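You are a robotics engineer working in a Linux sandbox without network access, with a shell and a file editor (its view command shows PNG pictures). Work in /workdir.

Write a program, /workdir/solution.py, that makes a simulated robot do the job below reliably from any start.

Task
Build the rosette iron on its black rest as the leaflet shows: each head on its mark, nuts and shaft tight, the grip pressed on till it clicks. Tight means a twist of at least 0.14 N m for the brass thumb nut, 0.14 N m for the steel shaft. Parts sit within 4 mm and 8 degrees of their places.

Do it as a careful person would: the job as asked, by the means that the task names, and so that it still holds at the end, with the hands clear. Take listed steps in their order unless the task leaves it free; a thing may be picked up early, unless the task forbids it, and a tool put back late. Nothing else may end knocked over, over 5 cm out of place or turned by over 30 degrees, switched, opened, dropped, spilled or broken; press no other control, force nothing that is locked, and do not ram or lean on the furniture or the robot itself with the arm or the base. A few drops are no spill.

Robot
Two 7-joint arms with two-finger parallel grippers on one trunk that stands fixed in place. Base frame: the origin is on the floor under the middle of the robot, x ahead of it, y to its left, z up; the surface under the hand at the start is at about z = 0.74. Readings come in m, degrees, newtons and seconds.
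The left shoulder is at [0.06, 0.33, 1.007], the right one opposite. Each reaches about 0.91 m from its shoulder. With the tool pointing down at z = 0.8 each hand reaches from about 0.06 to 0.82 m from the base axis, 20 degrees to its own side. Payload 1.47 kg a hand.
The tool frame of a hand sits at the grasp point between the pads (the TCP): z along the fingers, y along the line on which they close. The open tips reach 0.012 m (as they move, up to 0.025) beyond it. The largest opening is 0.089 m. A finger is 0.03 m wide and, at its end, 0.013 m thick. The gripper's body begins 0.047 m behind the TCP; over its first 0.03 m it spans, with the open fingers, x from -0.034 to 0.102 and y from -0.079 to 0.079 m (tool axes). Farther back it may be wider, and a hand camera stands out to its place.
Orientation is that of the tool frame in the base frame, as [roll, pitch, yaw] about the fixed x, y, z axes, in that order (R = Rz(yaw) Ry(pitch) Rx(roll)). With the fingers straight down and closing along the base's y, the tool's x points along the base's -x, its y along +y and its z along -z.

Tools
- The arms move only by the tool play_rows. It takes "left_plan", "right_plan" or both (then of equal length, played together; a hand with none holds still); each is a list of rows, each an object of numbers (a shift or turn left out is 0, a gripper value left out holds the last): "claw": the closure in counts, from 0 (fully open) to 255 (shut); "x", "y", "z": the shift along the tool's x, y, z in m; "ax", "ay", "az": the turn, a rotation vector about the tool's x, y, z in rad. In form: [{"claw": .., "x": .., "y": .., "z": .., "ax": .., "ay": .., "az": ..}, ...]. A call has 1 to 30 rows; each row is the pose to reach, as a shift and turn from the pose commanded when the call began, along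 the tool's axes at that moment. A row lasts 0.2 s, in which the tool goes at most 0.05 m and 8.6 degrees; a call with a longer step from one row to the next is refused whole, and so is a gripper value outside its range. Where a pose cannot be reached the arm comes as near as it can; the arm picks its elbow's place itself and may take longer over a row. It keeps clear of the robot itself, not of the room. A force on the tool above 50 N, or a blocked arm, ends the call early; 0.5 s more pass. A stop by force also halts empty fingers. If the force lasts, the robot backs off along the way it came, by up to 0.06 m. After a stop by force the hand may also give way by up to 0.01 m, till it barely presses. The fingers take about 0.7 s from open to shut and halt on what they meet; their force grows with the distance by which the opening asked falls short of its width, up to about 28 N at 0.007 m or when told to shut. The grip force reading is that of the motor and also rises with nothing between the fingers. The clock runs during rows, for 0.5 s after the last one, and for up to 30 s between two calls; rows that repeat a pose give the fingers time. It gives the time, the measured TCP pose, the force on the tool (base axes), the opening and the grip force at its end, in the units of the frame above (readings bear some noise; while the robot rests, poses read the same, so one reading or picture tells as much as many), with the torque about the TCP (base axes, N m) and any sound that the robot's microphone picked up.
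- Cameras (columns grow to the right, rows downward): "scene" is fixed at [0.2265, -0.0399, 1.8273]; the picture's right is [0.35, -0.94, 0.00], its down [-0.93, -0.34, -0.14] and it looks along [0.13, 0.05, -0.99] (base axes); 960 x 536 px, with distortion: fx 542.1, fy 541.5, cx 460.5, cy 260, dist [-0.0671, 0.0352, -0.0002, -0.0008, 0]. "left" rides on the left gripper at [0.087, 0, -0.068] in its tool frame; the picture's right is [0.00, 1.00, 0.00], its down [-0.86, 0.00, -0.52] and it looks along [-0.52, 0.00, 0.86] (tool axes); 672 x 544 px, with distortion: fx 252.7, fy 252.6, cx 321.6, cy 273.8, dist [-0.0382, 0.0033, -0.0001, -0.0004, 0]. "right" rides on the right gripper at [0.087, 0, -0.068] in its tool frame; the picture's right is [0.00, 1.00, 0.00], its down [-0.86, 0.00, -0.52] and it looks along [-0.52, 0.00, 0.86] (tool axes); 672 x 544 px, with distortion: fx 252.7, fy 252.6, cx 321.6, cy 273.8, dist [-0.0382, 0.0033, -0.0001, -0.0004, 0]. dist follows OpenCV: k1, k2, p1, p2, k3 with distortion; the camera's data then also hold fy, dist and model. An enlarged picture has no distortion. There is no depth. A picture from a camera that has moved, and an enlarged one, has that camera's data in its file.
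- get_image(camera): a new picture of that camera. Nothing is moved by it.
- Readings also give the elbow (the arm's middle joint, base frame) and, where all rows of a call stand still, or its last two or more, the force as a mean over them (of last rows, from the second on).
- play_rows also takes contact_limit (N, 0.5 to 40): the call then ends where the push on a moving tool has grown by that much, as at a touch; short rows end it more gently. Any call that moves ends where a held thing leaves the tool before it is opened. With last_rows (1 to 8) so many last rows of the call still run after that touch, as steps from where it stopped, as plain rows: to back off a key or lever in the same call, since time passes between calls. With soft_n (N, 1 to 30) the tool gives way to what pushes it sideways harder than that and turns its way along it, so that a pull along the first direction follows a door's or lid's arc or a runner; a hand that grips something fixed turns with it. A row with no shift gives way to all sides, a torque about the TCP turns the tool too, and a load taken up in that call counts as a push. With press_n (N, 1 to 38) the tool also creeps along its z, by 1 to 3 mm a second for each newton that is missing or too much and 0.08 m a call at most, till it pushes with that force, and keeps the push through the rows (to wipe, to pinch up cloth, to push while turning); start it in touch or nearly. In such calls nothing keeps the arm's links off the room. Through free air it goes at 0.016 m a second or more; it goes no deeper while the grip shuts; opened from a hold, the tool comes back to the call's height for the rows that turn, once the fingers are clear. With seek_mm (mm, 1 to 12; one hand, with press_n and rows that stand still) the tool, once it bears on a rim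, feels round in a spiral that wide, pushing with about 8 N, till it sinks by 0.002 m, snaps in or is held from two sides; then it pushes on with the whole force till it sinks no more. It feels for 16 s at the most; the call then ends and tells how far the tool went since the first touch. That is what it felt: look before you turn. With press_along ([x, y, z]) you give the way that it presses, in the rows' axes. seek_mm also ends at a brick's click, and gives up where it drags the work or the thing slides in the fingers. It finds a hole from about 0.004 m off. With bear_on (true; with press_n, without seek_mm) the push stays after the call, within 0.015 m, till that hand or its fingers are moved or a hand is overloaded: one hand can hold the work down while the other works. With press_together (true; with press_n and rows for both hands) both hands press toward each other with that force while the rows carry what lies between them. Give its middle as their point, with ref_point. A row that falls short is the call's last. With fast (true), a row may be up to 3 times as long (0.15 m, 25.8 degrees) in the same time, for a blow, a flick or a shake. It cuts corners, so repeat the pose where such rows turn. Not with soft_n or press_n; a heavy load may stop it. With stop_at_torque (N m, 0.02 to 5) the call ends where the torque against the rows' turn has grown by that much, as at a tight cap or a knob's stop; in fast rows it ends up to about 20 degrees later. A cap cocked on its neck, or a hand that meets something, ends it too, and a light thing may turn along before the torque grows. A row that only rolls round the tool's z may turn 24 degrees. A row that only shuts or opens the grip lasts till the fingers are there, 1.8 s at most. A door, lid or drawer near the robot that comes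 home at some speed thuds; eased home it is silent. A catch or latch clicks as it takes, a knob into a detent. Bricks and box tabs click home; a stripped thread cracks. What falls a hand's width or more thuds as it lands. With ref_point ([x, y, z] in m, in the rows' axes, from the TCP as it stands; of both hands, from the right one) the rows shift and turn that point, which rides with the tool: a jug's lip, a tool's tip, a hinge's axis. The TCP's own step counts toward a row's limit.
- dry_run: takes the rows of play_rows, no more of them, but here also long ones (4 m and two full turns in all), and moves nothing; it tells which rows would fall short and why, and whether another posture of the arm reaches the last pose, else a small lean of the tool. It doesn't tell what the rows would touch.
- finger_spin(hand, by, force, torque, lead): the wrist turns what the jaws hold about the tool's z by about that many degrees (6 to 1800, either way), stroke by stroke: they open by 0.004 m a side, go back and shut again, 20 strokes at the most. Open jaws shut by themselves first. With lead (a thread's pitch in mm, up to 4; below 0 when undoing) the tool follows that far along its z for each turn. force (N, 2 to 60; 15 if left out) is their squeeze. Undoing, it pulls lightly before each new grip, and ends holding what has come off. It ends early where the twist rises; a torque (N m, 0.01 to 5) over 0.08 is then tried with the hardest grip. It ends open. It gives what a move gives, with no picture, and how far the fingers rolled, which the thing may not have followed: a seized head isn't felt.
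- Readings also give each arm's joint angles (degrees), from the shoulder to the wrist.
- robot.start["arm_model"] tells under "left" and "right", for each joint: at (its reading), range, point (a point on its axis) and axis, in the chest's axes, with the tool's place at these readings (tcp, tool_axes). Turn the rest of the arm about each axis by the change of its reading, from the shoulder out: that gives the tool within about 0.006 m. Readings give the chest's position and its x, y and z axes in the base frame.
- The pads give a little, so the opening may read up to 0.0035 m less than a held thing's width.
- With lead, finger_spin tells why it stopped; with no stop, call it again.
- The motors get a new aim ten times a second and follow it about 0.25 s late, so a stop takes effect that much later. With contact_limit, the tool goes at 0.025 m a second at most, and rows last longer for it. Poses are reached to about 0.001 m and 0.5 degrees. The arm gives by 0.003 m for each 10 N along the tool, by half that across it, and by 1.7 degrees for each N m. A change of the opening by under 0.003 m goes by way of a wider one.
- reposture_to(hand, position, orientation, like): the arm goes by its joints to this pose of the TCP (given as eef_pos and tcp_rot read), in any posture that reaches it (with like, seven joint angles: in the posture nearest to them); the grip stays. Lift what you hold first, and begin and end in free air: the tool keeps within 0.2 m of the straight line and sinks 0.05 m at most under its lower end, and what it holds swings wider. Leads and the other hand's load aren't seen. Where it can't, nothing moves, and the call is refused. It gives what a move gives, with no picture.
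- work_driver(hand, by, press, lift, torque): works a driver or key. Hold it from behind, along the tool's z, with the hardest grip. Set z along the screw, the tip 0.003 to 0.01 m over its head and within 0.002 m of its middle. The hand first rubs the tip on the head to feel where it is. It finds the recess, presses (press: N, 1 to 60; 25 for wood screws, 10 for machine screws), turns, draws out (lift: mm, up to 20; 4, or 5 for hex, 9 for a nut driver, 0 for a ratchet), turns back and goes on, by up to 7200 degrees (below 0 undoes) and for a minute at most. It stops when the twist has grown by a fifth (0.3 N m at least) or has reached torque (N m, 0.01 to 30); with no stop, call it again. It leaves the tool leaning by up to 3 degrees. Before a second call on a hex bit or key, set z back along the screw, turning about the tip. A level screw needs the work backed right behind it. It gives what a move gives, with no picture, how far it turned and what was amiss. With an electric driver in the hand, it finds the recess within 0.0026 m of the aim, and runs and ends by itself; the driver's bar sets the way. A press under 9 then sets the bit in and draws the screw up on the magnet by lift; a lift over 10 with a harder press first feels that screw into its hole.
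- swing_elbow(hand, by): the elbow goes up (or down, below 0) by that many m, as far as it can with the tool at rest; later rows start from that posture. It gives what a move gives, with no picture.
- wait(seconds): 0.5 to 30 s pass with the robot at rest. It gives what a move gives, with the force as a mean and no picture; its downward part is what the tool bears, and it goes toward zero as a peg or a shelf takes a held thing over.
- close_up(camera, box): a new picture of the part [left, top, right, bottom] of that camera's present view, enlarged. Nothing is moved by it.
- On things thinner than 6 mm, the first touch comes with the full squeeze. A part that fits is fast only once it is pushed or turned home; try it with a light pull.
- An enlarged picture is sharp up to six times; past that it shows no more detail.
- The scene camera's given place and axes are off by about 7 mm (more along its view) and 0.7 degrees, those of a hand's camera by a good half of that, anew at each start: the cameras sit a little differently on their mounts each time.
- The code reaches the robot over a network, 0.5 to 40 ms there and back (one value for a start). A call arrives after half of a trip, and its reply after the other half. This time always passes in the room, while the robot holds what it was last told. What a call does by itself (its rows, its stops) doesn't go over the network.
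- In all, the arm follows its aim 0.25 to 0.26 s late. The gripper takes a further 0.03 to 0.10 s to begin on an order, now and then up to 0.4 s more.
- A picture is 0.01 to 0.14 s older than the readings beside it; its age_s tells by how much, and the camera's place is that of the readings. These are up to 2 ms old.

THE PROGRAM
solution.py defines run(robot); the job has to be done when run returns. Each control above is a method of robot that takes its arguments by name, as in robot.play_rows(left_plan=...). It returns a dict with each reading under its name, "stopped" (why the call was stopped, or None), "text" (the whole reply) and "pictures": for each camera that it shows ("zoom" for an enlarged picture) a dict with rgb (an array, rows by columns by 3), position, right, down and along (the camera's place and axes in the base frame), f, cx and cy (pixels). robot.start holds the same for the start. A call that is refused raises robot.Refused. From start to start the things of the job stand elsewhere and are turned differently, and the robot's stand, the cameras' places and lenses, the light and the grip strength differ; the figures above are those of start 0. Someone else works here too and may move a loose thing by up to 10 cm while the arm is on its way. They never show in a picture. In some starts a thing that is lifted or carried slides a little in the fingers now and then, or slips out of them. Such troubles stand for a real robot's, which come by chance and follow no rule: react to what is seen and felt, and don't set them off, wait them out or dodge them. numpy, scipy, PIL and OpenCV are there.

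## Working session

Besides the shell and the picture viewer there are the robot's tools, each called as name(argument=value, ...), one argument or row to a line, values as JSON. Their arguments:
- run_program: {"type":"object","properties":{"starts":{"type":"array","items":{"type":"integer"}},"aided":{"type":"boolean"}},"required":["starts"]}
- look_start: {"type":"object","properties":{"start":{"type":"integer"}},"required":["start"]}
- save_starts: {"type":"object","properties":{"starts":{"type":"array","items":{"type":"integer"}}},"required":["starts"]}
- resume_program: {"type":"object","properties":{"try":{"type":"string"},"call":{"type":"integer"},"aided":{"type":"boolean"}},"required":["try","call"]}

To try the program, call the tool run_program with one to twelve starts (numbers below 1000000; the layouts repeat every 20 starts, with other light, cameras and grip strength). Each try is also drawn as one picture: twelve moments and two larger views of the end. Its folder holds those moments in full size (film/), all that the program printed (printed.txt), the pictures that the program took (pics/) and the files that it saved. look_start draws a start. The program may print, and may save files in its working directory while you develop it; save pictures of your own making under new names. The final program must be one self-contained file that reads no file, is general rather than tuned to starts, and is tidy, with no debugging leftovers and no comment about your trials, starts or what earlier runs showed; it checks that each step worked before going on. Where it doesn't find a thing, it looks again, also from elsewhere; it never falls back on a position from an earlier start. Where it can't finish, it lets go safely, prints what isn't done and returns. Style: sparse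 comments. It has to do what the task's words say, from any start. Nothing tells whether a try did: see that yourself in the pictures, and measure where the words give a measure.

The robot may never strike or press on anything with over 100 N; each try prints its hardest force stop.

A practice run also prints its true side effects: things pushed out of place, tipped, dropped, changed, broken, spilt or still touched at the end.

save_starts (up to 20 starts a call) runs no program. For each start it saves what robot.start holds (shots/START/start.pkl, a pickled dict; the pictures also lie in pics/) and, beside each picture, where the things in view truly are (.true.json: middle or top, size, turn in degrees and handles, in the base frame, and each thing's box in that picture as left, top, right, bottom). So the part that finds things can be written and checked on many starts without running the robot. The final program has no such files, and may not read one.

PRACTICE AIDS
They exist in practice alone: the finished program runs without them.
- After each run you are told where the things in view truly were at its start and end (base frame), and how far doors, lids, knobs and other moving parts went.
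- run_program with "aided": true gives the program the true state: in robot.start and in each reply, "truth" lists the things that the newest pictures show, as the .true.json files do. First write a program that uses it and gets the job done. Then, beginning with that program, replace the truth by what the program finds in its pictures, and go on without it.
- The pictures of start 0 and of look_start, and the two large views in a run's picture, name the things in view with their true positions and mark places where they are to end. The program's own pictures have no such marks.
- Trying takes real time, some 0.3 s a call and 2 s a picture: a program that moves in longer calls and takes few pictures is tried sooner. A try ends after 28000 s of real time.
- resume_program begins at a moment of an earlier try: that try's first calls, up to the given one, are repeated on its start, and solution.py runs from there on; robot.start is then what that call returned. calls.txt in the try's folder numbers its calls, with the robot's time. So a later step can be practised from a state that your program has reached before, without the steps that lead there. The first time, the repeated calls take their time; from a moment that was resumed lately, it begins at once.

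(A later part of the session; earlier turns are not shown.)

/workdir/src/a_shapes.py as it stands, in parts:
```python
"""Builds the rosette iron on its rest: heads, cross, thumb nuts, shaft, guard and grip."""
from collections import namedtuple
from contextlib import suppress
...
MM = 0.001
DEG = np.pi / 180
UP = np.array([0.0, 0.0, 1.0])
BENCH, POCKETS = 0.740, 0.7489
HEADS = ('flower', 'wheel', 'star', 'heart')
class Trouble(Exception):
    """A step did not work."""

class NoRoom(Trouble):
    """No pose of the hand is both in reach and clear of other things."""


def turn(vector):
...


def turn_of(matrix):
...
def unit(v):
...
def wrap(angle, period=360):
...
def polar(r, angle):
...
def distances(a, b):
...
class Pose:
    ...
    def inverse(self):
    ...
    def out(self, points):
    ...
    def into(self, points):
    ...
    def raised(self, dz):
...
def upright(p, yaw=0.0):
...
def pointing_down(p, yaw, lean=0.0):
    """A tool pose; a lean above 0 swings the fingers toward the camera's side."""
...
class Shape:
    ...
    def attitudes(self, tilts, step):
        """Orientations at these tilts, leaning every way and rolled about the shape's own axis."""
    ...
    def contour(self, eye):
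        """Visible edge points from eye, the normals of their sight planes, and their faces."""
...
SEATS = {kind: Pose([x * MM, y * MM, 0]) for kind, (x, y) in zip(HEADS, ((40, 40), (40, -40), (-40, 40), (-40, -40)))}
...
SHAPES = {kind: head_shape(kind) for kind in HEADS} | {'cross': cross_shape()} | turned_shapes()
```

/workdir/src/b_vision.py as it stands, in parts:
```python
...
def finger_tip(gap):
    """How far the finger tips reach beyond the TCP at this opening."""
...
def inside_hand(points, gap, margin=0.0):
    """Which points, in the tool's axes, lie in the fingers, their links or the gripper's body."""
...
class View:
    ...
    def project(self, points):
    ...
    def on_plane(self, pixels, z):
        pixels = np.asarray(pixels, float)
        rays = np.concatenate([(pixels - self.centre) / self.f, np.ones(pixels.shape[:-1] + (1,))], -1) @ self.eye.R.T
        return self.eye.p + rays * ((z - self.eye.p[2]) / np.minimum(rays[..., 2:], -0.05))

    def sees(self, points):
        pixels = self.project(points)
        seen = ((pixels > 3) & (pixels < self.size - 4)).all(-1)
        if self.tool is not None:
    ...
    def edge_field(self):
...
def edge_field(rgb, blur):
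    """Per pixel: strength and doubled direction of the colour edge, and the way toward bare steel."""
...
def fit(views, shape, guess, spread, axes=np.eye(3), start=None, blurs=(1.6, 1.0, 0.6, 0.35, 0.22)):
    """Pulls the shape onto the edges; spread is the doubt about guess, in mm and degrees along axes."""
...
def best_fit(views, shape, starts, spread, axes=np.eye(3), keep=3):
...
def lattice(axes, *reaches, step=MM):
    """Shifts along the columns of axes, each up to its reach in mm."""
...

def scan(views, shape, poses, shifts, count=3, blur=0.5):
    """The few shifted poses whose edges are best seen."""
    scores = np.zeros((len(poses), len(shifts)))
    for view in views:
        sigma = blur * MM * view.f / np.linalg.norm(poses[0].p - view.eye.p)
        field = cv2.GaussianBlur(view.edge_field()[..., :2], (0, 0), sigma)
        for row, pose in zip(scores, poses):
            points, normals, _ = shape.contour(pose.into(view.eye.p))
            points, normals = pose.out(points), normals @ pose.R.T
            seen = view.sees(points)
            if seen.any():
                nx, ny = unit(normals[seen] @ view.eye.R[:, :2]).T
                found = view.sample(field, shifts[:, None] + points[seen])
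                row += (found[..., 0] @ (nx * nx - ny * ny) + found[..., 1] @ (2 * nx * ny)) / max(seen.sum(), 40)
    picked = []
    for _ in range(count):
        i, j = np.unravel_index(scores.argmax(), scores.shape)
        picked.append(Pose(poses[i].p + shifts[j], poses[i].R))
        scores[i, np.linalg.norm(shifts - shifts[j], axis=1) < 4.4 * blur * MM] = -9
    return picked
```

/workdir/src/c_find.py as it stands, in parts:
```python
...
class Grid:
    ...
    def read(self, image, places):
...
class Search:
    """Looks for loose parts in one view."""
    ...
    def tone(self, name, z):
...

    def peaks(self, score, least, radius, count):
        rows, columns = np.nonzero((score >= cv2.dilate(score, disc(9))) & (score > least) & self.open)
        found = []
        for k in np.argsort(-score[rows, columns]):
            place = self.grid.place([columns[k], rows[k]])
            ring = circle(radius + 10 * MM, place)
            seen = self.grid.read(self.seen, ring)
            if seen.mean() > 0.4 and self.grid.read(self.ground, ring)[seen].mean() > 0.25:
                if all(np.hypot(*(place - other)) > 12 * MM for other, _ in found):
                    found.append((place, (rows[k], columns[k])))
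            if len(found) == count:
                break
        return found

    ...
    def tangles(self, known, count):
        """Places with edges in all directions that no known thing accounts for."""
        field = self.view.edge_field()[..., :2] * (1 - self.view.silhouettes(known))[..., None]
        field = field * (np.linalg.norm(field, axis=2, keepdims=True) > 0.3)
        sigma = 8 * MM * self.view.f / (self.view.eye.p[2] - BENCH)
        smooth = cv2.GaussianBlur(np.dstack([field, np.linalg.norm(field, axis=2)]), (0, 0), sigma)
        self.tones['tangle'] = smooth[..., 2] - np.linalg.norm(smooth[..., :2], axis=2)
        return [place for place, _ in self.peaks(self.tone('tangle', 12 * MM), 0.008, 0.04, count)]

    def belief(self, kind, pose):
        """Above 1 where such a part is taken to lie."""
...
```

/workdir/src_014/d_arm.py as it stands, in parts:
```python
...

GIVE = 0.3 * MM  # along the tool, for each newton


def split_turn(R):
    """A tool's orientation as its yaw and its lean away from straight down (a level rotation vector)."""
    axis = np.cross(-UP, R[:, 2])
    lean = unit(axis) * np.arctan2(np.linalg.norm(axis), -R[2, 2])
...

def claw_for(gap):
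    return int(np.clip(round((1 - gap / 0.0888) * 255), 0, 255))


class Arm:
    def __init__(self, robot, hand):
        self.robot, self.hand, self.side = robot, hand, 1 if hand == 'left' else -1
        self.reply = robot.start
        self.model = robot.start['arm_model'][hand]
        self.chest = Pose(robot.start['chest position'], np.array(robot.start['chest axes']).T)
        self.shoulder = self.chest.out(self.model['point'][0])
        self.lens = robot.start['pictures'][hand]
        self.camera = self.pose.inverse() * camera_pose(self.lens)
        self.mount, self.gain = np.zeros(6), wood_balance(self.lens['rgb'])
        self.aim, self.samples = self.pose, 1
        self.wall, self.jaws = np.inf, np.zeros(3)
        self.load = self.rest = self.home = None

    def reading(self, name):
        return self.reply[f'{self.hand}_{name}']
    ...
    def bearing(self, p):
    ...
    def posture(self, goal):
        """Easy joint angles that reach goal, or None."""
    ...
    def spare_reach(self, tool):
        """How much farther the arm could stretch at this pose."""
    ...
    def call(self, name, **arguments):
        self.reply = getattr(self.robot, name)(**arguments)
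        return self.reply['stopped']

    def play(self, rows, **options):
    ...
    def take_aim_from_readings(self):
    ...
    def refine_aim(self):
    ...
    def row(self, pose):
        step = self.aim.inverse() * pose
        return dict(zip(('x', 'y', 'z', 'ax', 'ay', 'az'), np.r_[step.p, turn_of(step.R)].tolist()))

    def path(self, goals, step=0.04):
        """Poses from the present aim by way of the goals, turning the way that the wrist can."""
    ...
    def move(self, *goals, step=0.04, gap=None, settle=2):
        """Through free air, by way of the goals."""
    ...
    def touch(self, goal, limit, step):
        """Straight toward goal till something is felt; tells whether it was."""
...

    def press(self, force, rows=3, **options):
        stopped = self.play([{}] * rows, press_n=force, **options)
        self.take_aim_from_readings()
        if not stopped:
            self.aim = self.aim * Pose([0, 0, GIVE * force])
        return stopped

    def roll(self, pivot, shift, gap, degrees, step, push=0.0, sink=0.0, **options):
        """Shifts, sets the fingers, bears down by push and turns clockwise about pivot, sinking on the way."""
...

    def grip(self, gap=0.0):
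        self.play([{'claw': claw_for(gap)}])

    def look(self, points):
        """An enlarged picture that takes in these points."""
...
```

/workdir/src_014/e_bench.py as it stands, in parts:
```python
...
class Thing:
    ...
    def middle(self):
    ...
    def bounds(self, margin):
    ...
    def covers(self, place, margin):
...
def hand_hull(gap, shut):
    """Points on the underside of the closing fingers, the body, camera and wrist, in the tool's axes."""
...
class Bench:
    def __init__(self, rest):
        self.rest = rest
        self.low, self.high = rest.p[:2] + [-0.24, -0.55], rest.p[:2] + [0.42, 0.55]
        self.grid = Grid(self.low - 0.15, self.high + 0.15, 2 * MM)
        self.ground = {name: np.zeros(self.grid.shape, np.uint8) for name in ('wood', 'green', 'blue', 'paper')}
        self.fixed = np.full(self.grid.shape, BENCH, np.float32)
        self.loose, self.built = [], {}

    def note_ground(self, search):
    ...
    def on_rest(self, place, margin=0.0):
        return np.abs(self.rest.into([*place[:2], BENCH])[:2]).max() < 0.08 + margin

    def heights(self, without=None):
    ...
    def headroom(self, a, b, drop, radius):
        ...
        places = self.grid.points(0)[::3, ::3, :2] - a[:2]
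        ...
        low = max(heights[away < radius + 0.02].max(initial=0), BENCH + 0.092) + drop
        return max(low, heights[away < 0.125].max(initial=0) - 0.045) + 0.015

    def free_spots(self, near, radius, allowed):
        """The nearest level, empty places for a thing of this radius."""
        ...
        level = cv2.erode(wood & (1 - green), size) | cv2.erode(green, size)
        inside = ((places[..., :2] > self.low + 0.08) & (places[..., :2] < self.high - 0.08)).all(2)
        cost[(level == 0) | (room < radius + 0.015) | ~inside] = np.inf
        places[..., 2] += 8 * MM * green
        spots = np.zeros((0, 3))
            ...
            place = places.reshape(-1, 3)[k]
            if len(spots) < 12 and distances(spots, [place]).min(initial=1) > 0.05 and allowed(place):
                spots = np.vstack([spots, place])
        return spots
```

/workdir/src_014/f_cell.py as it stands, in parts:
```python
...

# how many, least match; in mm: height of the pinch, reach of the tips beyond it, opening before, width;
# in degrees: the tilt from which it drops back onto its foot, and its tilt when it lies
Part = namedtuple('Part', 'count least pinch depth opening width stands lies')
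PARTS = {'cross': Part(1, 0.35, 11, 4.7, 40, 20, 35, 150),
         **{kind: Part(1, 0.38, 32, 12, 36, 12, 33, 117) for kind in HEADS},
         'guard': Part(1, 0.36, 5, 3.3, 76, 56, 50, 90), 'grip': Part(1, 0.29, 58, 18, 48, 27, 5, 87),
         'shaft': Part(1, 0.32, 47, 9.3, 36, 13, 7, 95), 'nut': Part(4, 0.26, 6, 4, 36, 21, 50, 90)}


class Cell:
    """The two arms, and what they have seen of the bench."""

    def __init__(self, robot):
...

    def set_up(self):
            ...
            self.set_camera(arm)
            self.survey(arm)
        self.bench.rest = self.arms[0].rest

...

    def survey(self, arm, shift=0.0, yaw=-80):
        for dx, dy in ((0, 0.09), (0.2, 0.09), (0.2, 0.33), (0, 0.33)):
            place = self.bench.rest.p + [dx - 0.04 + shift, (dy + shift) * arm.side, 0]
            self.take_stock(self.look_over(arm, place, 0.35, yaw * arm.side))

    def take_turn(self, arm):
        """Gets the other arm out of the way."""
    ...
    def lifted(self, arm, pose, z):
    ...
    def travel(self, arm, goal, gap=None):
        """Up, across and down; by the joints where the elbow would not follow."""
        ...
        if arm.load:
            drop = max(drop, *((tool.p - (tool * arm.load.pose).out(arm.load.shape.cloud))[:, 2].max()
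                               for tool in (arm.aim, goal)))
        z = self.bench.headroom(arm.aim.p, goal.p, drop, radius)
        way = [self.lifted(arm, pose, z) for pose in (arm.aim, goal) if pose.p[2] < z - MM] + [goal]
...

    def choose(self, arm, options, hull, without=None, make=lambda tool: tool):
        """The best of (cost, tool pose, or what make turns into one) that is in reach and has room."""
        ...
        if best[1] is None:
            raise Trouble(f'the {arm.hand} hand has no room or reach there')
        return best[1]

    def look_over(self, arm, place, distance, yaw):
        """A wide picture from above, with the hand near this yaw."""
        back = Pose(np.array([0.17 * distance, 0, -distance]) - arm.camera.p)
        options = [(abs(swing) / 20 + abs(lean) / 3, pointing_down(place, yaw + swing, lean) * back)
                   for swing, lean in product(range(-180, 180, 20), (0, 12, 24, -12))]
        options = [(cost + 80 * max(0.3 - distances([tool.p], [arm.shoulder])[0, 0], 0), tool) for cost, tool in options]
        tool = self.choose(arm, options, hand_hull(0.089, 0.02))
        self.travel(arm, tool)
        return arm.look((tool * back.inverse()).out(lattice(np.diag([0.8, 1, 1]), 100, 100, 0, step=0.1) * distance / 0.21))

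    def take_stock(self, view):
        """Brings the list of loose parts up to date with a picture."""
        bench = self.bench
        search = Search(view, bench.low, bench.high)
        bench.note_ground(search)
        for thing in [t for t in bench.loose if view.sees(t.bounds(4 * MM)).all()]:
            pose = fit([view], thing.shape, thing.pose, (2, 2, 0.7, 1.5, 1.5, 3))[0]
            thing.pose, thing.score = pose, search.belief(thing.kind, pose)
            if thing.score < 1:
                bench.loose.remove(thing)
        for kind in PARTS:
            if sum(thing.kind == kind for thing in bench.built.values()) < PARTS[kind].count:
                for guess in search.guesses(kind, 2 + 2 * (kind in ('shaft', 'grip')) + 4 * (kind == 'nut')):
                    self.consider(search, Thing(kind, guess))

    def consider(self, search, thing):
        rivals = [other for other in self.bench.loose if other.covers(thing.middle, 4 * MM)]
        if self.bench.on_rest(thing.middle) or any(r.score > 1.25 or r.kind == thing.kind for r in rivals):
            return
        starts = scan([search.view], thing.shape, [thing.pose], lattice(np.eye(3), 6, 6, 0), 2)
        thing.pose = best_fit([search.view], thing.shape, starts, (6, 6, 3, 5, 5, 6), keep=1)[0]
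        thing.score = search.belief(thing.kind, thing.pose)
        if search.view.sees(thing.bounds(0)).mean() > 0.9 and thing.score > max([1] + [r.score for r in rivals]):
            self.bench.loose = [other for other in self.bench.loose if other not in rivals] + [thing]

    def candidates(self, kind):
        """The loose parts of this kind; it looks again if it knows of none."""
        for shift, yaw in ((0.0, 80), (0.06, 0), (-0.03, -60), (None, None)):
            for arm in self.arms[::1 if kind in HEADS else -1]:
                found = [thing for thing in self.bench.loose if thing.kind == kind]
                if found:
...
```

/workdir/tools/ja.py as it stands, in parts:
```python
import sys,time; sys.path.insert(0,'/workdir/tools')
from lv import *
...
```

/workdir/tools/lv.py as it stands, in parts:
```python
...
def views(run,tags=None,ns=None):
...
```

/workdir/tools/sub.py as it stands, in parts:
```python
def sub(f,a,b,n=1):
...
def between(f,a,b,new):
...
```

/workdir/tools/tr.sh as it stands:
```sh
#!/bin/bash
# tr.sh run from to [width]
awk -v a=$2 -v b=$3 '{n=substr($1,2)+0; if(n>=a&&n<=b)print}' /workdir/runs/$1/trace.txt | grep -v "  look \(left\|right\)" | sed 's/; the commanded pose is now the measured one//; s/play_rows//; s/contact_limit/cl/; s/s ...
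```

View /workdir/v/m.png

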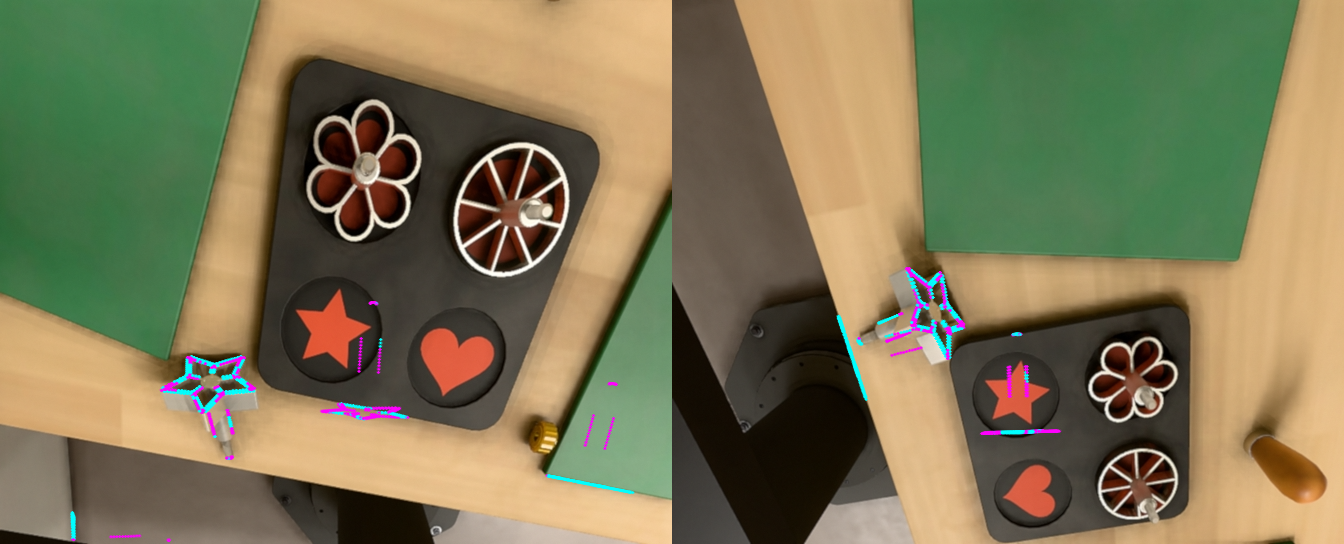

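```bash
cd /workdir; cat > /tmp/t8.py <<'EOF'
import re,glob,numpy as np,collections
D=collections.defaultdict(list)
for f in glob.glob('/workdir/runs/014_*/trace.txt'):
    k=None
    for l in open(f):
        m=re.search(r'  hold (\w+)',l)
        if m: k=m[1] if m[1] not in('flower','wheel','star','heart') else 'head'
        m=re.search(r'inserted (\w+) off \[\s*(\S+)\s+(\S+)\s+(\S+?)\s*\]',l)
        if m: D[k,m[1]].append(float(m[4]))
for k,v in sorted(D.items()): print(k,len(v),np.percentile(v,[0,10,50,90,100]).round(1))
EOF
python3 /tmp/t8.py; for s in 50 58 41; do n=$(grep -n "hold grip" runs/014_start$s/trace.txt | tail -1 | sed 's/.*:\[\([0-9]*\) .*/\1/'); tools/tr.sh 014_start$s $n $((n+6)) 200 | grep -v "prior\|locate\|insert at" | sed 's/q \[[^]]*\]//'; done; tools/tr.sh 014_start53 206 214 180 | sed 's/q \[[^]]*\]//'
```

```text
('cross', 'True') 11 [-0.5 -0.3  0.   0.3  0.5]
('grip', 'False') 1 [51.7 51.7 51.7 51.7 51.7]
('grip', 'True') 8 [0.6 0.6 1.8 2.5 2.8]
('guard', 'False') 1 [55.6 55.6 55.6 55.6 55.6]
('guard', 'True') 8 [-0.2 -0.1  0.1  0.4  0.5]
('head', 'False') 3 [13.6 13.6 13.6 14.6 14.8]
('head', 'True') 50 [-1.  -0.5 -0.   0.3  1.4]
('nut', 'False') 15 [25.7 25.8 26.  26.6 27. ]
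('nut', 'True') 42 [3.1 5.2 6.  6.6 6.9]
('shaft', 'False') 2 [21.6 21.7 21.8 22.  22.1]
('shaft', 'True') 8 [4.5 4.6 5.  5.3 5.6]
[417 766] hold grip [ 1.3 -0.4 65.8] yaw -59.9 tilt 179.1 score 0.31 ERR [0.4 0.5 1.7] tyaw 0.0 ttilt 0
[418 768] r 3 [398.1 -62. 984.2] [179.7, 0.7, -29.7] F [-0.7, 0.5, -1.5] Mz -0.01 gap 0.0257  
[419 774] r 26 {'cl': 3} [399. -60.8 939.8] [179.7, 0.7, -29.7] F [-0.7, 0.2, -0.7] Mz -0.02 gap 0.0257  heard: snap | stop 26 : TOUCH got
[419 774] inserted True off [ 0.3 -0. 2. ] yaw 0.2 tilt 0.1
[420 776] r 11 {'cl': 12} [399.1 -60.7 939.8] [179.8, 0.7, -29.7] F [-2.1, -0.2, 0.1] Mz 0.0 gap 0.0257  stop 9 : TOUCH got
[421 779] r 11 {'cl': 18} [399.1 -60.6 939.7] [179.8, 0.8, -29.7] F [-0.9, -1.0, 0.3] Mz -0.02 gap 0.0257  stop 11 : TOUCH got
[422 780] r 1 [399.1 -60.6 939.7] [179.8, 0.8, -29.7] F [0.3, -0.7, 0.4] Mz -0.03 gap 0.0391  
[423 781] r 5 [ 399.9 -61. 1008.8] [179.8, 0.8, -29.7] F [0.3, -0.1, -0.4] Mz -0.01 gap 0.0391  
[457 855] hold grip [ 0.3 -0.5 66.6] yaw -45.1 tilt 179.4 score 0.37 ERR [-0.4 0.1 1.5] tyaw 0.0 ttilt 1
[458 856] r 3 [399.9 -61.3 983.9] [179.7, 0.3, 0.0] F [-0.4, -1.0, -1.6] Mz 0.01 gap 0.0261  
[459 862] r 25 {'cl': 3} [399.5 -61.6 940.8] [179.7, 0.2, 0.0] F [-0.1, 1.8, 1.1] Mz -0.02 gap 0.0261  stop 24 : TOUCH got
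[459 862] inserted True off [ 0.6 -0.4 2.3] yaw 0.1 tilt 0.2
[460 864] r 11 {'cl': 12} [399.3 -61.1 939.8] [179.8, 0.2, 0.0] F [-0.2, 0.8, 0.0] Mz -0.04 gap 0.0261  heard: snap | stop 10 : TOUCH got
[461 865] r 1 [398.9 -61.7 939.7] [179.4, 0.5, 0.0] F [0.4, -0.9, 0.2] Mz 0.0 gap 0.039  
[462 866] r 5 [ 398.9 -60.4 1007.1] [179.4, 0.5, 0.0] F [-0.6, 0.6, -0.4] Mz -0.04 gap 0.039  
[463 866] DONE the grip cpu 80
[508 884] hold grip [ 3.4 -0.1 74.7] yaw -90.5 tilt 175.4 score 0.35 ERR [-1.2 0.8 0.2] tyaw -0.0 ttilt 2
[509 886] r 3 [501.6 136.1 991.1] [179.7, 4.6, -45.6] F [-0.3, -0.3, -0.1] Mz -0.01 gap 0.0263  
[510 887] r 2 [499.7 139.5 992.3] [179.7, 4.6, -45.6] F [-0.5, -0.2, -0.7] Mz 0.04 gap 0.0263  
[511 888] r 25 {'cl': 3} [499.7 139.7 990.3] [179.7, 4.6, -45.6] F [0.3, -0.2, -0.2] Mz 0.02 gap 0.0263  stop 5 : TOUCH got
[512 890] r 24 {'cl': 4} [499.3 139.5 990.3] [179.6, 4.6, -45.6] F [0.0, 0.2, 0.2] Mz 0.0 gap 0.0263  stop 3 : TOUCH got
[513 891] r 24 {'cl': 5} [499.3 139.4 990.3] [179.7, 4.6, -45.6] F [0.0, -0.9, 0.3] Mz -0.01 gap 0.0263  stop 3 : TOUCH got
[514 892] r 2 [502.2 139.6 991.8] [179.7, 4.7, -45.6] F [-0.2, 0.2, -0.2] Mz 0.0 gap 0.0263  
[206 347] r 11 {'cl': 4} [ 347.7 -436.5 773. ] [-180.0, 0.2, -74.3] F [-1.0, -0.1, 0.8] Mz -0.01 gap 0.0361  
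[207 348] r 1 [ 347.8 -436.4 773.6] [-180.0, 0.2, -74.3] F [0.0, -0.6, 1.3] Mz 0.01 gap 0.0212  
[208 352] r 17 [440.9 -19.3 869.2] [-179.8, 0.2, 0.2] F [-0.1, -0.7, -0.4] Mz 0.02 gap 0.0212  
[209 352] prior [ 0.4 0.1 26.8] yaw -74.8 tilt 179.8
[209 352] hold nut [ 0.3 0.3 26.3] yaw -74.8 tilt 179.9 score 0.27 ERR [-0.1 0.2 -1.4] tyaw 0.0 ttilt 0
[209 352] locate flower [441.4 -18.6 748.9] yaw 0.0 tilt 0.1 score 0.47 ERR [ 0.4 0.4 -0.1] tyaw -0.0 ttilt 0
[209 352] insert at [441.4 -18.6 798.9] yaw 75.0 tilt 0.0
[210 354] r 3 [439.5 -17.7 843.5] [-179.8, 0.2, 0.2] F [0.2, -0.2, -0.5] Mz 0.01 gap 0.0212  
[211 355] r 9 {'cl': 3} [440.5 -18.4 840. ] [-179.9, 0.2, 0.1] F [0.1, -1.1, 0.4] Mz 0.0 gap 0.0212  stop 4 : TOUCH got
[212 356] r 7 {'cl': 4} [440.5 -18.5 840. ] [-179.8, 0.2, 0.2] F [-0.5, -0.1, -0.1] Mz -0.02 gap 0.0212  stop 3 : TOUCH got
[213 358] r 7 {'cl': 5} [440.6 -18.3 840.1] [-179.9, 0.2, 0.2] F [0.0, -1.3, 0.1] Mz 0.02 gap 0.0212  stop 3 : TOUCH got
[214 358] r 1 [440.4 -17.2 851.4] [-179.8, 0.2, 0.2] F [-0.6, -0.5, -0.7] Mz -0.01 gap 0.0212  
[214 358] inserted False off [ 1. 1. 26.2] yaw -0.0 tilt 0.2
```

```bash
cd /workdir; cat > /tmp/e2.py <<'EOF'
import sys; sys.path.insert(0,'/workdir/tools')
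from sub import *
f='b_vision.py'
between(f,'def scan(views','    picked = []','''def scan(views, shape, poses, shifts, count=3, blur=0.5):
    """The few shifted poses whose edges are best seen."""
    scores = np.zeros((len(poses), len(shifts)))
    for view in views:
        sigma = blur * MM * view.f / np.linalg.norm(poses[0].p - view.eye.p)
        field = cv2.GaussianBlur(view.edge_field()[..., :2], (0, 0), sigma)
        lens = np.array([[view.f, 0, view.centre[0]], [0, view.f, view.centre[1]], [0, 0, 1]]) @ view.eye.R.T
        moves = np.float32(lens @ shifts.T)[:, :, None]
        for row, pose in zip(scores, poses):
            points, normals, _ = shape.contour(pose.into(view.eye.p))
            points, normals = pose.out(points), normals @ pose.R.T
            seen = view.sees(points)
            if seen.any():
                nx, ny = unit(normals[seen] @ view.eye.R[:, :2]).T
                u, v, w = moves + np.float32(lens @ (points[seen] - view.eye.p).T)[:, None]
                found = cv2.remap(field, u / w, v / w, cv2.INTER_NEAREST).reshape(len(shifts), -1)
                row += found @ np.float32(np.c_[nx * nx - ny * ny, 2 * nx * ny]).ravel() / max(seen.sum(), 40)
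''')
sub(f,'''        return self.eye.p + rays * ((z - self.eye.p[2]) / np.minimum(rays[..., 2:], -0.05))
''','''        return self.eye.p + rays * ((z - self.eye.p[2]) / np.minimum(rays[..., 2:], -0.05))

    def edge_on(self, pose):
        return abs(unit(pose.into(self.eye.p))[2]) < 0.24
''')
f='c_find.py'
sub(f,'def peaks(self, score, least, radius, count):','def peaks(self, score, least, radius, count, apart=12 * MM):')
sub(f,'> 12 * MM for other','> apart for other')
sub(f,'''        return [place for place, _ in self.peaks(self.tone('tangle', 12 * MM), 0.008, 0.04, count)]''','''        return [place for place, _ in self.peaks(self.tone('tangle', 12 * MM), 0.03, 0.04, count, 0.035)]''')

f='d_arm.py'
sub(f,'''GIVE = 0.3 * MM  # along the tool, for each newton
''','''GIVE = 0.3 * MM  # along the tool, for each newton

# a point on a screw in the base frame and in the tool's, the screw's axis in the tool's, the opening between strokes,
# and the wrist's range
Stance = namedtuple('Stance', 'centre pivot axis opening low high')
''')
sub(f,'''        self.load = self.rest = self.home = None
''','''        self.load = self.rest = self.home = None
        self.trail, self.clicked = [], False
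''')
sub(f,'''        return self.reply['stopped']
''','''        stopped = self.reply['stopped']
        self.clicked |= 'snap' in self.reply['text']
        if self.load and (self.gap < 3 * MM or 'left the tool' in (stopped or '')):
            self.take_aim_from_readings()
            raise Trouble(f'the {self.load.kind} slipped')
        return stopped
''')
between(f,'    def press(self, force','    def grip(self','''    def roll(self, stance, gap, degrees, step, push=0.0, sink=0.0, **options):
        """Centres, sets the fingers, bears down by push and turns clockwise, sinking on the way."""
        count = int(np.ceil(abs(degrees) / step))
        shift = self.aim.into(stance.centre) - stance.pivot
        steps = [np.r_[shift, 0, 0, 0]] * 2
        steps += [np.r_[shift + stance.axis * (push + sink * share), stance.axis * degrees * DEG * share]
                  for share in np.arange(push == 0, count + 1) / count]
        rows = [as_row(step) for step in steps]
        rows[1]['claw'] = claw_for(gap)
        stopped = self.play(rows, ref_point=stance.pivot.tolist(), **options)
        self.aim = self.aim * Pose(stance.pivot + steps[-1][:3], turn(steps[-1][3:])) * Pose(-stance.pivot)
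        if stopped:
            self.take_aim_from_readings()
        return stopped

    def drive(self, stance, degrees, step, push=0.0, pitch=0.0, limit=None):
        """One stroke on a screwed part, from open to open; tells whether the twist reached limit."""
        twist = self.twist(self.aim)
        start = np.clip(twist, stance.low + max(degrees, 0), stance.high + min(degrees, 0))
        if abs(start - twist) > 1 and self.roll(stance, stance.opening, twist - start, 24 if stance.axis[2] == 1 else 8):
            raise Trouble('the open hand was stopped at the screw')
        self.refine_aim()
        options = {'stop_at_torque': limit} if limit else {}
        stopped = self.roll(stance, 0, degrees, step, GIVE * push, pitch * degrees / 360, **options)
        relief = stance.axis * (0 if stopped else -GIVE * push)
        self.play([as_row(relief), as_row(relief) | {'claw': claw_for(stance.opening)}])
        self.aim = self.aim * Pose(relief)
        if stopped and 'torque' not in stopped:
            raise Trouble(f'the turning hand was stopped: {stopped}')
        return bool(stopped)

''')
sub(f,'''        return dict(zip(('x', 'y', 'z', 'ax', 'ay', 'az'), np.r_[step.p, turn_of(step.R)].tolist()))''','''        return as_row(np.r_[step.p, turn_of(step.R)])''')
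sub(f,'''def claw_for(gap):''','''def as_row(step):
    return dict(zip(('x', 'y', 'z', 'ax', 'ay', 'az'), step.tolist()))


def claw_for(gap):''')

f='e_bench.py'
sub(f,'''        return np.abs(self.rest.into([*place[:2], BENCH])[:2]).max() < 0.08 + margin
''','''        return np.abs((place[..., :2] - self.rest.p[:2]) @ self.rest.R[:2, :2]).max(-1) < 0.08 + margin

    def level(self, place):
        """About where the surface is."""
        return BENCH + 12 * MM if self.on_rest(place) else min(float(self.grid.read(self.fixed, place)), BENCH + 6 * MM)

    def lay(self, kind, pose):
        thing = Thing(kind, pose)
        return pose.raised(self.level(thing.middle) - thing.lowest)
''')
sub(f,'''        self.loose, self.built = [], {}
''','''        self.loose, self.built, self.bumps = [], {}, []

    def lacks(self, kind):
        return sum(thing.kind == kind for thing in self.loose + list(self.built.values())) < PARTS[kind].count
''')
sub(f,'''        return max(low, heights[away < 0.125].max(initial=0) - 0.045) + 0.015''','''        return max(low, heights[away < 0.125].max(initial=0) - 0.045) + 0.015''')
sub(f,'''        inside = ((places[..., :2] > self.low + 0.08) & (places[..., :2] < self.high - 0.08)).all(2)
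        cost[(level == 0) | (room < radius + 0.015) | ~inside] = np.inf
''','''        inside = ((places[..., :2] > self.low + [0.18, 0.08]) & (places[..., :2] < self.high - 0.08)).all(2)
        cost = np.where((level > 0) & (room > radius + 0.015) & inside, cost + 0.15 * green, np.inf)
''')
sub(f,'''            if len(spots) < 12 and distances(spots, [place]).min(initial=1) > 0.05 and allowed(place):
                spots = np.vstack([spots, place])
''','''            if distances(np.vstack([spots, *self.bumps]), [place]).min(initial=1) > 0.05 and allowed(place):
                spots = np.vstack([spots, place])
                if len(spots) == 12:
                    break
''')

f='f_cell.py'
between(f,'# how many, least','class Cell:','''# how many, least match; in mm: height of the pinch, reach of the tips beyond it, opening before, width;
# in degrees: the tilt from which it drops back onto its foot, its tilt when it lies, other tilts after a fall
Part = namedtuple('Part', 'count least pinch depth opening width stands lies falls')
PARTS = {'cross': Part(1, 0.35, 11, 4.7, 40, 20, 35, 150, (15,)),
         **{kind: Part(1, 0.38, 32, 12, 36, 12, 33, 115, (15,)) for kind in HEADS},
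         'guard': Part(1, 0.36, 5, 3.3, 76, 56, 70, 90, (20, 180, 160)),
         'grip': Part(1, 0.29, 58, 18, 48, 27, 5, 87, (70, 105)),
         'shaft': Part(1, 0.32, 47, 9.3, 36, 13, 7, 95, (78, 110)),
         'nut': Part(4, 0.26, 6, 4, 36, 21, 50, 90, (25, 45, 135, 155, 180))}


''')
sub(f,'''    def survey(self, arm, shift=0.0, yaw=-80):
        for dx, dy in ((0, 0.09), (0.2, 0.09), (0.2, 0.33), (0, 0.33)):
            place = self.bench.rest.p + [dx - 0.04 + shift, (dy + shift) * arm.side, 0]
            self.take_stock(self.look_over(arm, place, 0.35, yaw * arm.side))
''','''    def beat(self, arm, shift=0.0):
        """Places from over which an arm sees its side of the bench."""
        return [self.bench.rest.p + [dx - 0.04 + shift, (dy + shift) * arm.side, 0]
                for dx, dy in ((0, 0.09), (0.2, 0.09), (0.2, 0.33), (0, 0.33))]
''')
sub(f,'''            self.survey(arm)
''','''            for place in self.beat(arm):
                self.take_stock(self.look_over(arm, place, 0.35, -80 * arm.side))
''')
sub(f,'''            drop = max(drop, *((tool.p - (tool * arm.load.pose).out(arm.load.shape.cloud))[:, 2].max()
                               for tool in (arm.aim, goal)))
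''','''            drop = 0.015 + max(drop, *(tool.p[2] - Thing(arm.load.kind, tool * arm.load.pose).lowest
                                       for tool in (arm.aim, goal)))
''')
sub(f,"raise Trouble(f'the {arm.hand} hand has no room or reach there')","raise NoRoom(f'the {arm.hand} hand has no room or reach there')")
between(f,'    def look_over(self',None,'''    def look_over(self, arm, place, distance, yaw):
        """A wide picture from above, with the hand near this yaw."""
        back = Pose(np.array([0.17 * distance, 0, -distance]) - arm.camera.p)
        options = []
        for swing, lean, share in product(range(-180, 180, 20), (0, 12, 24, -12), (0, 0.25, 0.5)):
            tool = pointing_down(place + share * (arm.home.p - place) * [1, 1, 0], yaw + swing, lean) * back
            cramped = max(0.3 - distances([tool.p], [arm.shoulder])[0, 0], 0)
            options.append((abs(swing) / 20 + abs(lean) / 3 + 100 * share + 80 * cramped, tool))
        self.travel(arm, self.choose(arm, options, hand_hull(0.089, 0.02)))
        field = lattice(np.diag([0.8, 1, 1]), 100, 100, 0, step=0.1) * distance / 0.21
        return arm.look((arm.aim * back.inverse()).out(field))

    def take_stock(self, view, lost=None):
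        """Brings the list of loose parts up to date with a picture; gives the odd places if lost stays lost."""
        bench = self.bench
        search = Search(view, bench)
        bench.note_ground(search)
        for thing in [t for t in bench.loose if view.sees(t.bounds(4 * MM)).all()]:
            thing.pose = fit([view], thing.shape, thing.pose, (2, 2, 0.01, 0.01, 0.01, 3))[0]
            thing.score = search.belief(thing.kind, thing.pose)
            if thing.score < 1:
                bench.loose.remove(thing)
        for kind in PARTS:
            if sum(thing.kind == kind for thing in bench.built.values()) < PARTS[kind].count:
                self.seek_standing(search, kind, False)
        if lost is None or not bench.lacks(lost):
            return []
        search.ground |= search.on_rest
        self.seek_standing(search, lost, True)
        return self.seek_fallen(search, lost) if bench.lacks(lost) and lost != 'nut' else []

    def seek_standing(self, search, kind, on_rest):
        view = search.view
        for guess in search.guesses(kind, 2 + 2 * (kind in ('shaft', 'grip') or on_rest) + 4 * (kind == 'nut')):
            place = view.on_plane(view.project(guess.p), self.bench.level(guess.p))
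            rivals = self.rivals(Thing(kind, guess))
            if self.bench.on_rest(place) == on_rest and not any(r.score > 1.25 or r.kind == kind for r in rivals):
                starts = scan([view], SHAPES[kind], [Pose(place, guess.R)], lattice(np.eye(3), 7, 7, 0), 2)
                tilt = 0.01 if kind == 'nut' else 5
                self.admit(search, kind, best_fit([view], SHAPES[kind], starts, (6, 6, 1, tilt, tilt, 6), keep=1)[0])

    def seek_fallen(self, search, kind):
        view, bench, part, shape = search.view, self.bench, PARTS[kind], SHAPES[kind]
        spots = search.tangles(bench.loose + list(bench.built.values()), 4)
        anchor, reach = (7 * MM, 22) if kind in HEADS else (shape.height / 2, 54)
        found = []
        for place in spots:
            poses = [bench.lay(kind, Pose([*place, 0], R) * Pose(-anchor * UP))
                     for R in shape.attitudes((0, part.lies, *part.falls), 12 if kind in HEADS else 8)]
            poses = [pose for pose in poses if not (shape.period and view.edge_on(pose))]
            starts = scan([view], shape, poses, lattice(np.eye(3), reach, reach, 0, step=2 * MM), 8, 1.0)
            pose, score = best_fit([view], shape, starts, (6, 6, 3, 8, 8, 8))
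            if not (shape.period and view.edge_on(pose)) and not self.rivals(Thing(kind, pose)):
                found.append((score, pose))
        if found:
            self.admit(search, kind, max(found, key=lambda pair: pair[0])[1])
        return spots if bench.lacks(kind) else []

    def rivals(self, thing):
        return [other for other in self.bench.loose if other.covers(thing.middle, 4 * MM)]

    def admit(self, search, kind, pose):
        thing = Thing(kind, pose, search.belief(kind, pose))
        rivals = self.rivals(thing)
        if search.view.sees(thing.bounds(0)).mean() > 0.9 and thing.score > max([1] + [r.score for r in rivals]):
            self.bench.loose = [other for other in self.bench.loose if other not in rivals] + [thing]

    def look_for(self, arm, kind, places, yaw=None):
        """Looks over these places, and over whatever is odd there, till a part of this kind turns up."""
        yaw = split_turn(arm.aim.R)[0] if yaw is None else yaw
        known, seen = sum(thing.kind == kind for thing in self.bench.loose), np.zeros((0, 2))
        queue = [(np.array([*place[:2], BENCH]), 0.34) for place in places]
        while queue and sum(thing.kind == kind for thing in self.bench.loose) <= known:
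            place, distance = queue.pop(0)
            if distances(seen, [place]).min(initial=1) > (0.1 if distance > 0.3 else 0.03):
                seen = np.vstack([seen, place[:2]])
                with suppress(NoRoom):
                    odd = self.take_stock(self.look_over(arm, place, distance, yaw), kind)
                    queue += [(np.r_[spot, BENCH], 0.24) for spot in odd[:2] if distance > 0.3]

    def candidates(self, kind):
        """The loose parts of this kind; it looks again if it knows of none."""
        for (shift, yaw), arm in product(((0.0, 80), (-0.05, -40), (0.07, 0)), self.arms[::1 if kind in HEADS else -1]):
            if not any(thing.kind == kind for thing in self.bench.loose):
                self.take_turn(arm)
                self.look_for(arm, kind, self.beat(arm, shift), yaw * arm.side)
        found = [thing for thing in self.bench.loose if thing.kind == kind]
        if not found:
            raise Lost(f'the {kind} was not found')
        return found
''')
sub('a_shapes.py','''class NoRoom(Trouble):''','''class Lost(Trouble):
    """A part was not found from anywhere."""


class NoRoom(Trouble):''')
EOF
python3 /tmp/e2.py
cat > src/g_hands.py <<'EOF'


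# ---------------------------------------------------------------- handling parts

def grasp(kind, yaw, lean=0, shift=0, lift=0):
    """The tool's pose in the frame of the part that it is to hold."""
    part = PARTS[kind]
    back = (part.depth - lift) * MM - finger_tip(part.width * MM)
    return pointing_down(UP * part.pinch * MM, yaw, lean) * Pose([shift * MM, 0, back])


def levelled(pose):
    """The nearest pose that is upright or upside down."""
    way = UP * np.sign(pose.R[2, 2])
    return Pose(pose.p, turn(np.cross(pose.R[:, 2], way)) @ pose.R)


def askew(hold):
    return 180 - hold.tilt


class Handler(Cell):
    def fetch(self, kind, seat):
        """Takes a part of this kind so that it can be brought to the seat; stands it up or nearer first."""
        for _ in range(7):
            arm, thing = min(product(self.arms, self.candidates(kind)), key=lambda pair: self.effort(*pair, seat))
            self.take_turn(arm)
            self.examine(arm, thing, seat)
            self.pick(arm, thing, seat)
            if askew(arm.load.pose) < 28 and self.spare(arm, seat.p) > 0:
                with suppress(NoRoom):
                    self.placing(arm, seat)
                    return arm
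            self.set_down(arm, seat)
        raise Trouble(f'the {kind} could not be taken upright')

    def spare(self, arm, place):
        """The arm's reach to spare over a place, less a safe distance from the other hand."""
        other = self.arms[arm is self.arms[0]]
        reach = arm.spare_reach(pointing_down([*place[:2], place[2] + 0.12], 0))
        return min(reach - 0.015, arm.side * (place[1] - other.home.p[1]) - 0.27)

    def effort(self, arm, thing, seat):
        here, there = self.spare(arm, thing.pose.p), self.spare(arm, seat.p)
        parked = np.linalg.norm(arm.aim.p - arm.home.p) < 0.01
        return (2 * (here < 0) - 20 * min(here, 0) + (there < 0) - 3 * min(here, there, 0.08) + 0.1 * parked
                + thing.pose.tilt / 100 + 1.5 * thing.failures.count(arm.hand) - 0.5 * min(thing.score, 1.5)
                - 5 * self.bench.on_rest(thing.middle) * (len(thing.failures) < 2))

    def plan_grasp(self, arm, thing, seat, leeway=0.0):
        """The grasp with room for the fingers that is most nearly square to the part."""
        kind, part, pose = thing.kind, PARTS[thing.kind], thing.pose.raised(leeway)
        uphill = np.arctan2(pose.R[2, 1], pose.R[2, 0]) / DEG
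        yaws = np.arange(0, 360, 15) if abs(pose.tilt - 90) > 74 else [uphill, uphill + 180]
        if kind == 'cross':
            yaws = np.arange(0, 360, 90)
        hull = hand_hull(part.opening * MM, part.width * MM)
        floor = thing.lowest + leeway + MM
        zs = np.arange(part.pinch - 12, part.pinch + 12, 0.5) * MM
        band = np.outer(zs[np.interp(zs, *thing.shape.profile.T, left=0, right=0) > (part.width / 2 - 0.4) * MM], UP)
        options = []
        for yaw, lean in product(yaws, range(-180, 180, 6)):
            tool = pose * grasp(kind, yaw, lean)
            if tool.tilt > 117:
                cost = (abs(lean) - max(pose.tilt - 62, 0)) / 2 + (180 - tool.tilt) ** 2 / 220 + 8 * (lean != 0)
                cost += 25 * sum(abs(wrap(split_turn(tool.R)[0] - hit, 180)) < 25 for hit in thing.blocked)
                if thing.shape.period == 360 and pose.tilt < 30:
                    cost += 40 * (abs(arm.twist(seat * grasp(kind, yaw))) > 140)
                options += [(cost + 1.8 * abs(shift) + 12 * lift, (yaw, lean, shift, lift * part.depth))
                            for shift, lift in product((0, -4, 4, -7, 7, -10, 10), (0, 0.2, 0.4, 0.6, 0.8))]

        def make(option):
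            hand = grasp(kind, *option)
            tool, (x, _, z) = pose * hand, hand.into(band).T
            covered = (np.abs(x) < 13.5 * MM) & (z < finger_tip(part.width * MM) - 3 * MM)
            if covered.sum() > 5 and tool.out(hull[hull[:, 2] > 0.015])[:, 2].min() > floor:
                cloud = hand.into(thing.shape.cloud)
                if not any(inside_hand(cloud, gap * MM).any() for gap in (part.width + 3, part.opening)):
                    return tool if arm.spare_reach(self.short_of(tool, thing)) > 0.008 else None
            return None
        return self.choose(arm, options, hull, thing, make)

    def short_of(self, tool, thing):
        """The pose from which the fingers go in."""
        top = max(thing.pose.out(thing.shape.cloud)[:, 2].max() + 0.01, BENCH + 0.05)
        lowest = tool.out([[-0.015, 0, 0.025], [0.015, 0, 0.025], [0.114, 0, -0.05]])[:, 2].min()
        return tool * Pose([0, 0, (top - lowest) / tool.R[2, 2]])

    def examine(self, arm, thing, seat):
        """Measures a loose part in a picture from above and one from where the fingers would go in."""
        part, yaw = PARTS[thing.kind], split_turn(arm.aim.R)[0]
        thing.failures.append(arm.hand)
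        with suppress(NoRoom):
            yaw = split_turn(self.plan_grasp(arm, thing, seat, 0.005).R)[0]
        wide = self.look_over(arm, thing.middle, 0.27, yaw)
        self.take_stock(wide)
        if thing in self.bench.loose:
            try:
                above = self.short_of(self.plan_grasp(arm, thing, seat, 0.005), thing)
                self.travel(arm, above, gap=part.opening * MM)
            except NoRoom:
                self.look_over(arm, thing.middle, 0.22, yaw + 120)
            pose, score = self.measure([wide, arm.look(thing.bounds(0.012))], thing)
            if score > 0.85 * part.least:
                thing.pose = pose
                return
            self.bench.loose.remove(thing)
        self.look_for(arm, thing.kind, [thing.middle])
        raise Trouble(f'the {thing.kind} is not where it was')

    def measure(self, views, thing):
        """Fits a loose part to two views; a nut or the guard may lie any way up."""
        kind, shape = thing.kind, thing.shape
        shifts = lattice(np.eye(3), 4.5, 4.5, 7.5, step=1.5 * MM)
        if self.bench.on_rest(thing.middle):
            shifts = np.vstack([shifts + far * unit(views[0].eye.p - thing.middle) for far in np.arange(0, 0.07, 0.012)])
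        guesses = [[thing.pose]]
        if kind in ('nut', 'guard'):
            tilts = (PARTS[kind].lies, *PARTS[kind].falls) if kind == 'nut' else ()
            groups = [[R] for R in shape.attitudes((0, 180), 360)] + [shape.attitudes([t], 20) for t in tilts if t < 180]
            guesses += [[Pose(thing.middle, R) * Pose(-UP * shape.height / 2) for R in group] for group in groups]
        found = []
        for poses in guesses:
            starts = poses[:1] + scan(views, shape, poses, shifts, 2 if len(poses) == 1 else 4, 0.7)
            pose, score = best_fit(views, shape, starts, (4, 4, 4, 8, 8, 8), keep=2)
            if 90 - abs(pose.tilt - 90) < (10 if kind == 'nut' else 2):
                pose, score = fit(views, shape, levelled(pose), (2, 2, 2, 0.01, 0.01, 3), blurs=(0.7, 0.5, 0.35, 0.22))
            found.append((pose, score))
        return max(found, key=lambda pair: pair[1] + 0.015 * (pair[0].tilt < 1))

    def pick(self, arm, thing, seat):
        part = PARTS[thing.kind]
        tool = self.plan_grasp(arm, thing, seat)
        above = self.short_of(tool, thing)
        self.go_near(arm, above, part.opening * MM)
        if arm.touch(tool, 4, 4 * MM):
            if np.linalg.norm(arm.pose.p - tool.p) > 2 * MM:
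                thing.blocked.append(split_turn(tool.R)[0])
                arm.move(above, step=0.02)
                raise Trouble(f'the fingers met something beside the {thing.kind}')
            arm.move(arm.aim.raised(1.5 * MM), settle=0)
        arm.grip()
        if abs(arm.gap - part.width * MM) > 3.5 * MM:
            arm.grip(part.opening * MM)
            arm.move(above, step=0.02)
            self.bench.loose.remove(thing)
            self.look_for(arm, thing.kind, [thing.middle])
            raise Trouble(f'the fingers missed the {thing.kind}')
        hold = arm.pose.inverse() * thing.pose
        pinch = hold.out(UP * part.pinch * MM)
        R = turn(np.cross(hold.R[:, 2], unit(hold.R[:, 2] * [1, 0, 1]))) @ hold.R
        self.bench.loose.remove(thing)
        arm.load = Thing(thing.kind, Pose([pinch[0], arm.jaws[1], pinch[2]], R) * Pose(-UP * part.pinch * MM))
        arm.trail = [thing.middle]

    def go_near(self, arm, tool, gap=None):
        """Straight to a pose if it is close by, else by way of free air."""
        near = distances([tool.p], [arm.aim.p])[0, 0] < 0.015 and np.linalg.norm(turn_of(tool.R @ arm.aim.R.T)) < 20 * DEG
        if near:
            arm.move(tool, gap=gap)
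        else:
            self.travel(arm, tool, gap)

    def placing(self, arm, seat):
        """The seat, turned by the part's symmetry to suit the wrist."""
        hold, width = arm.load.pose, PARTS[arm.load.kind].width * MM
        clear = seat.raised(4 * MM)
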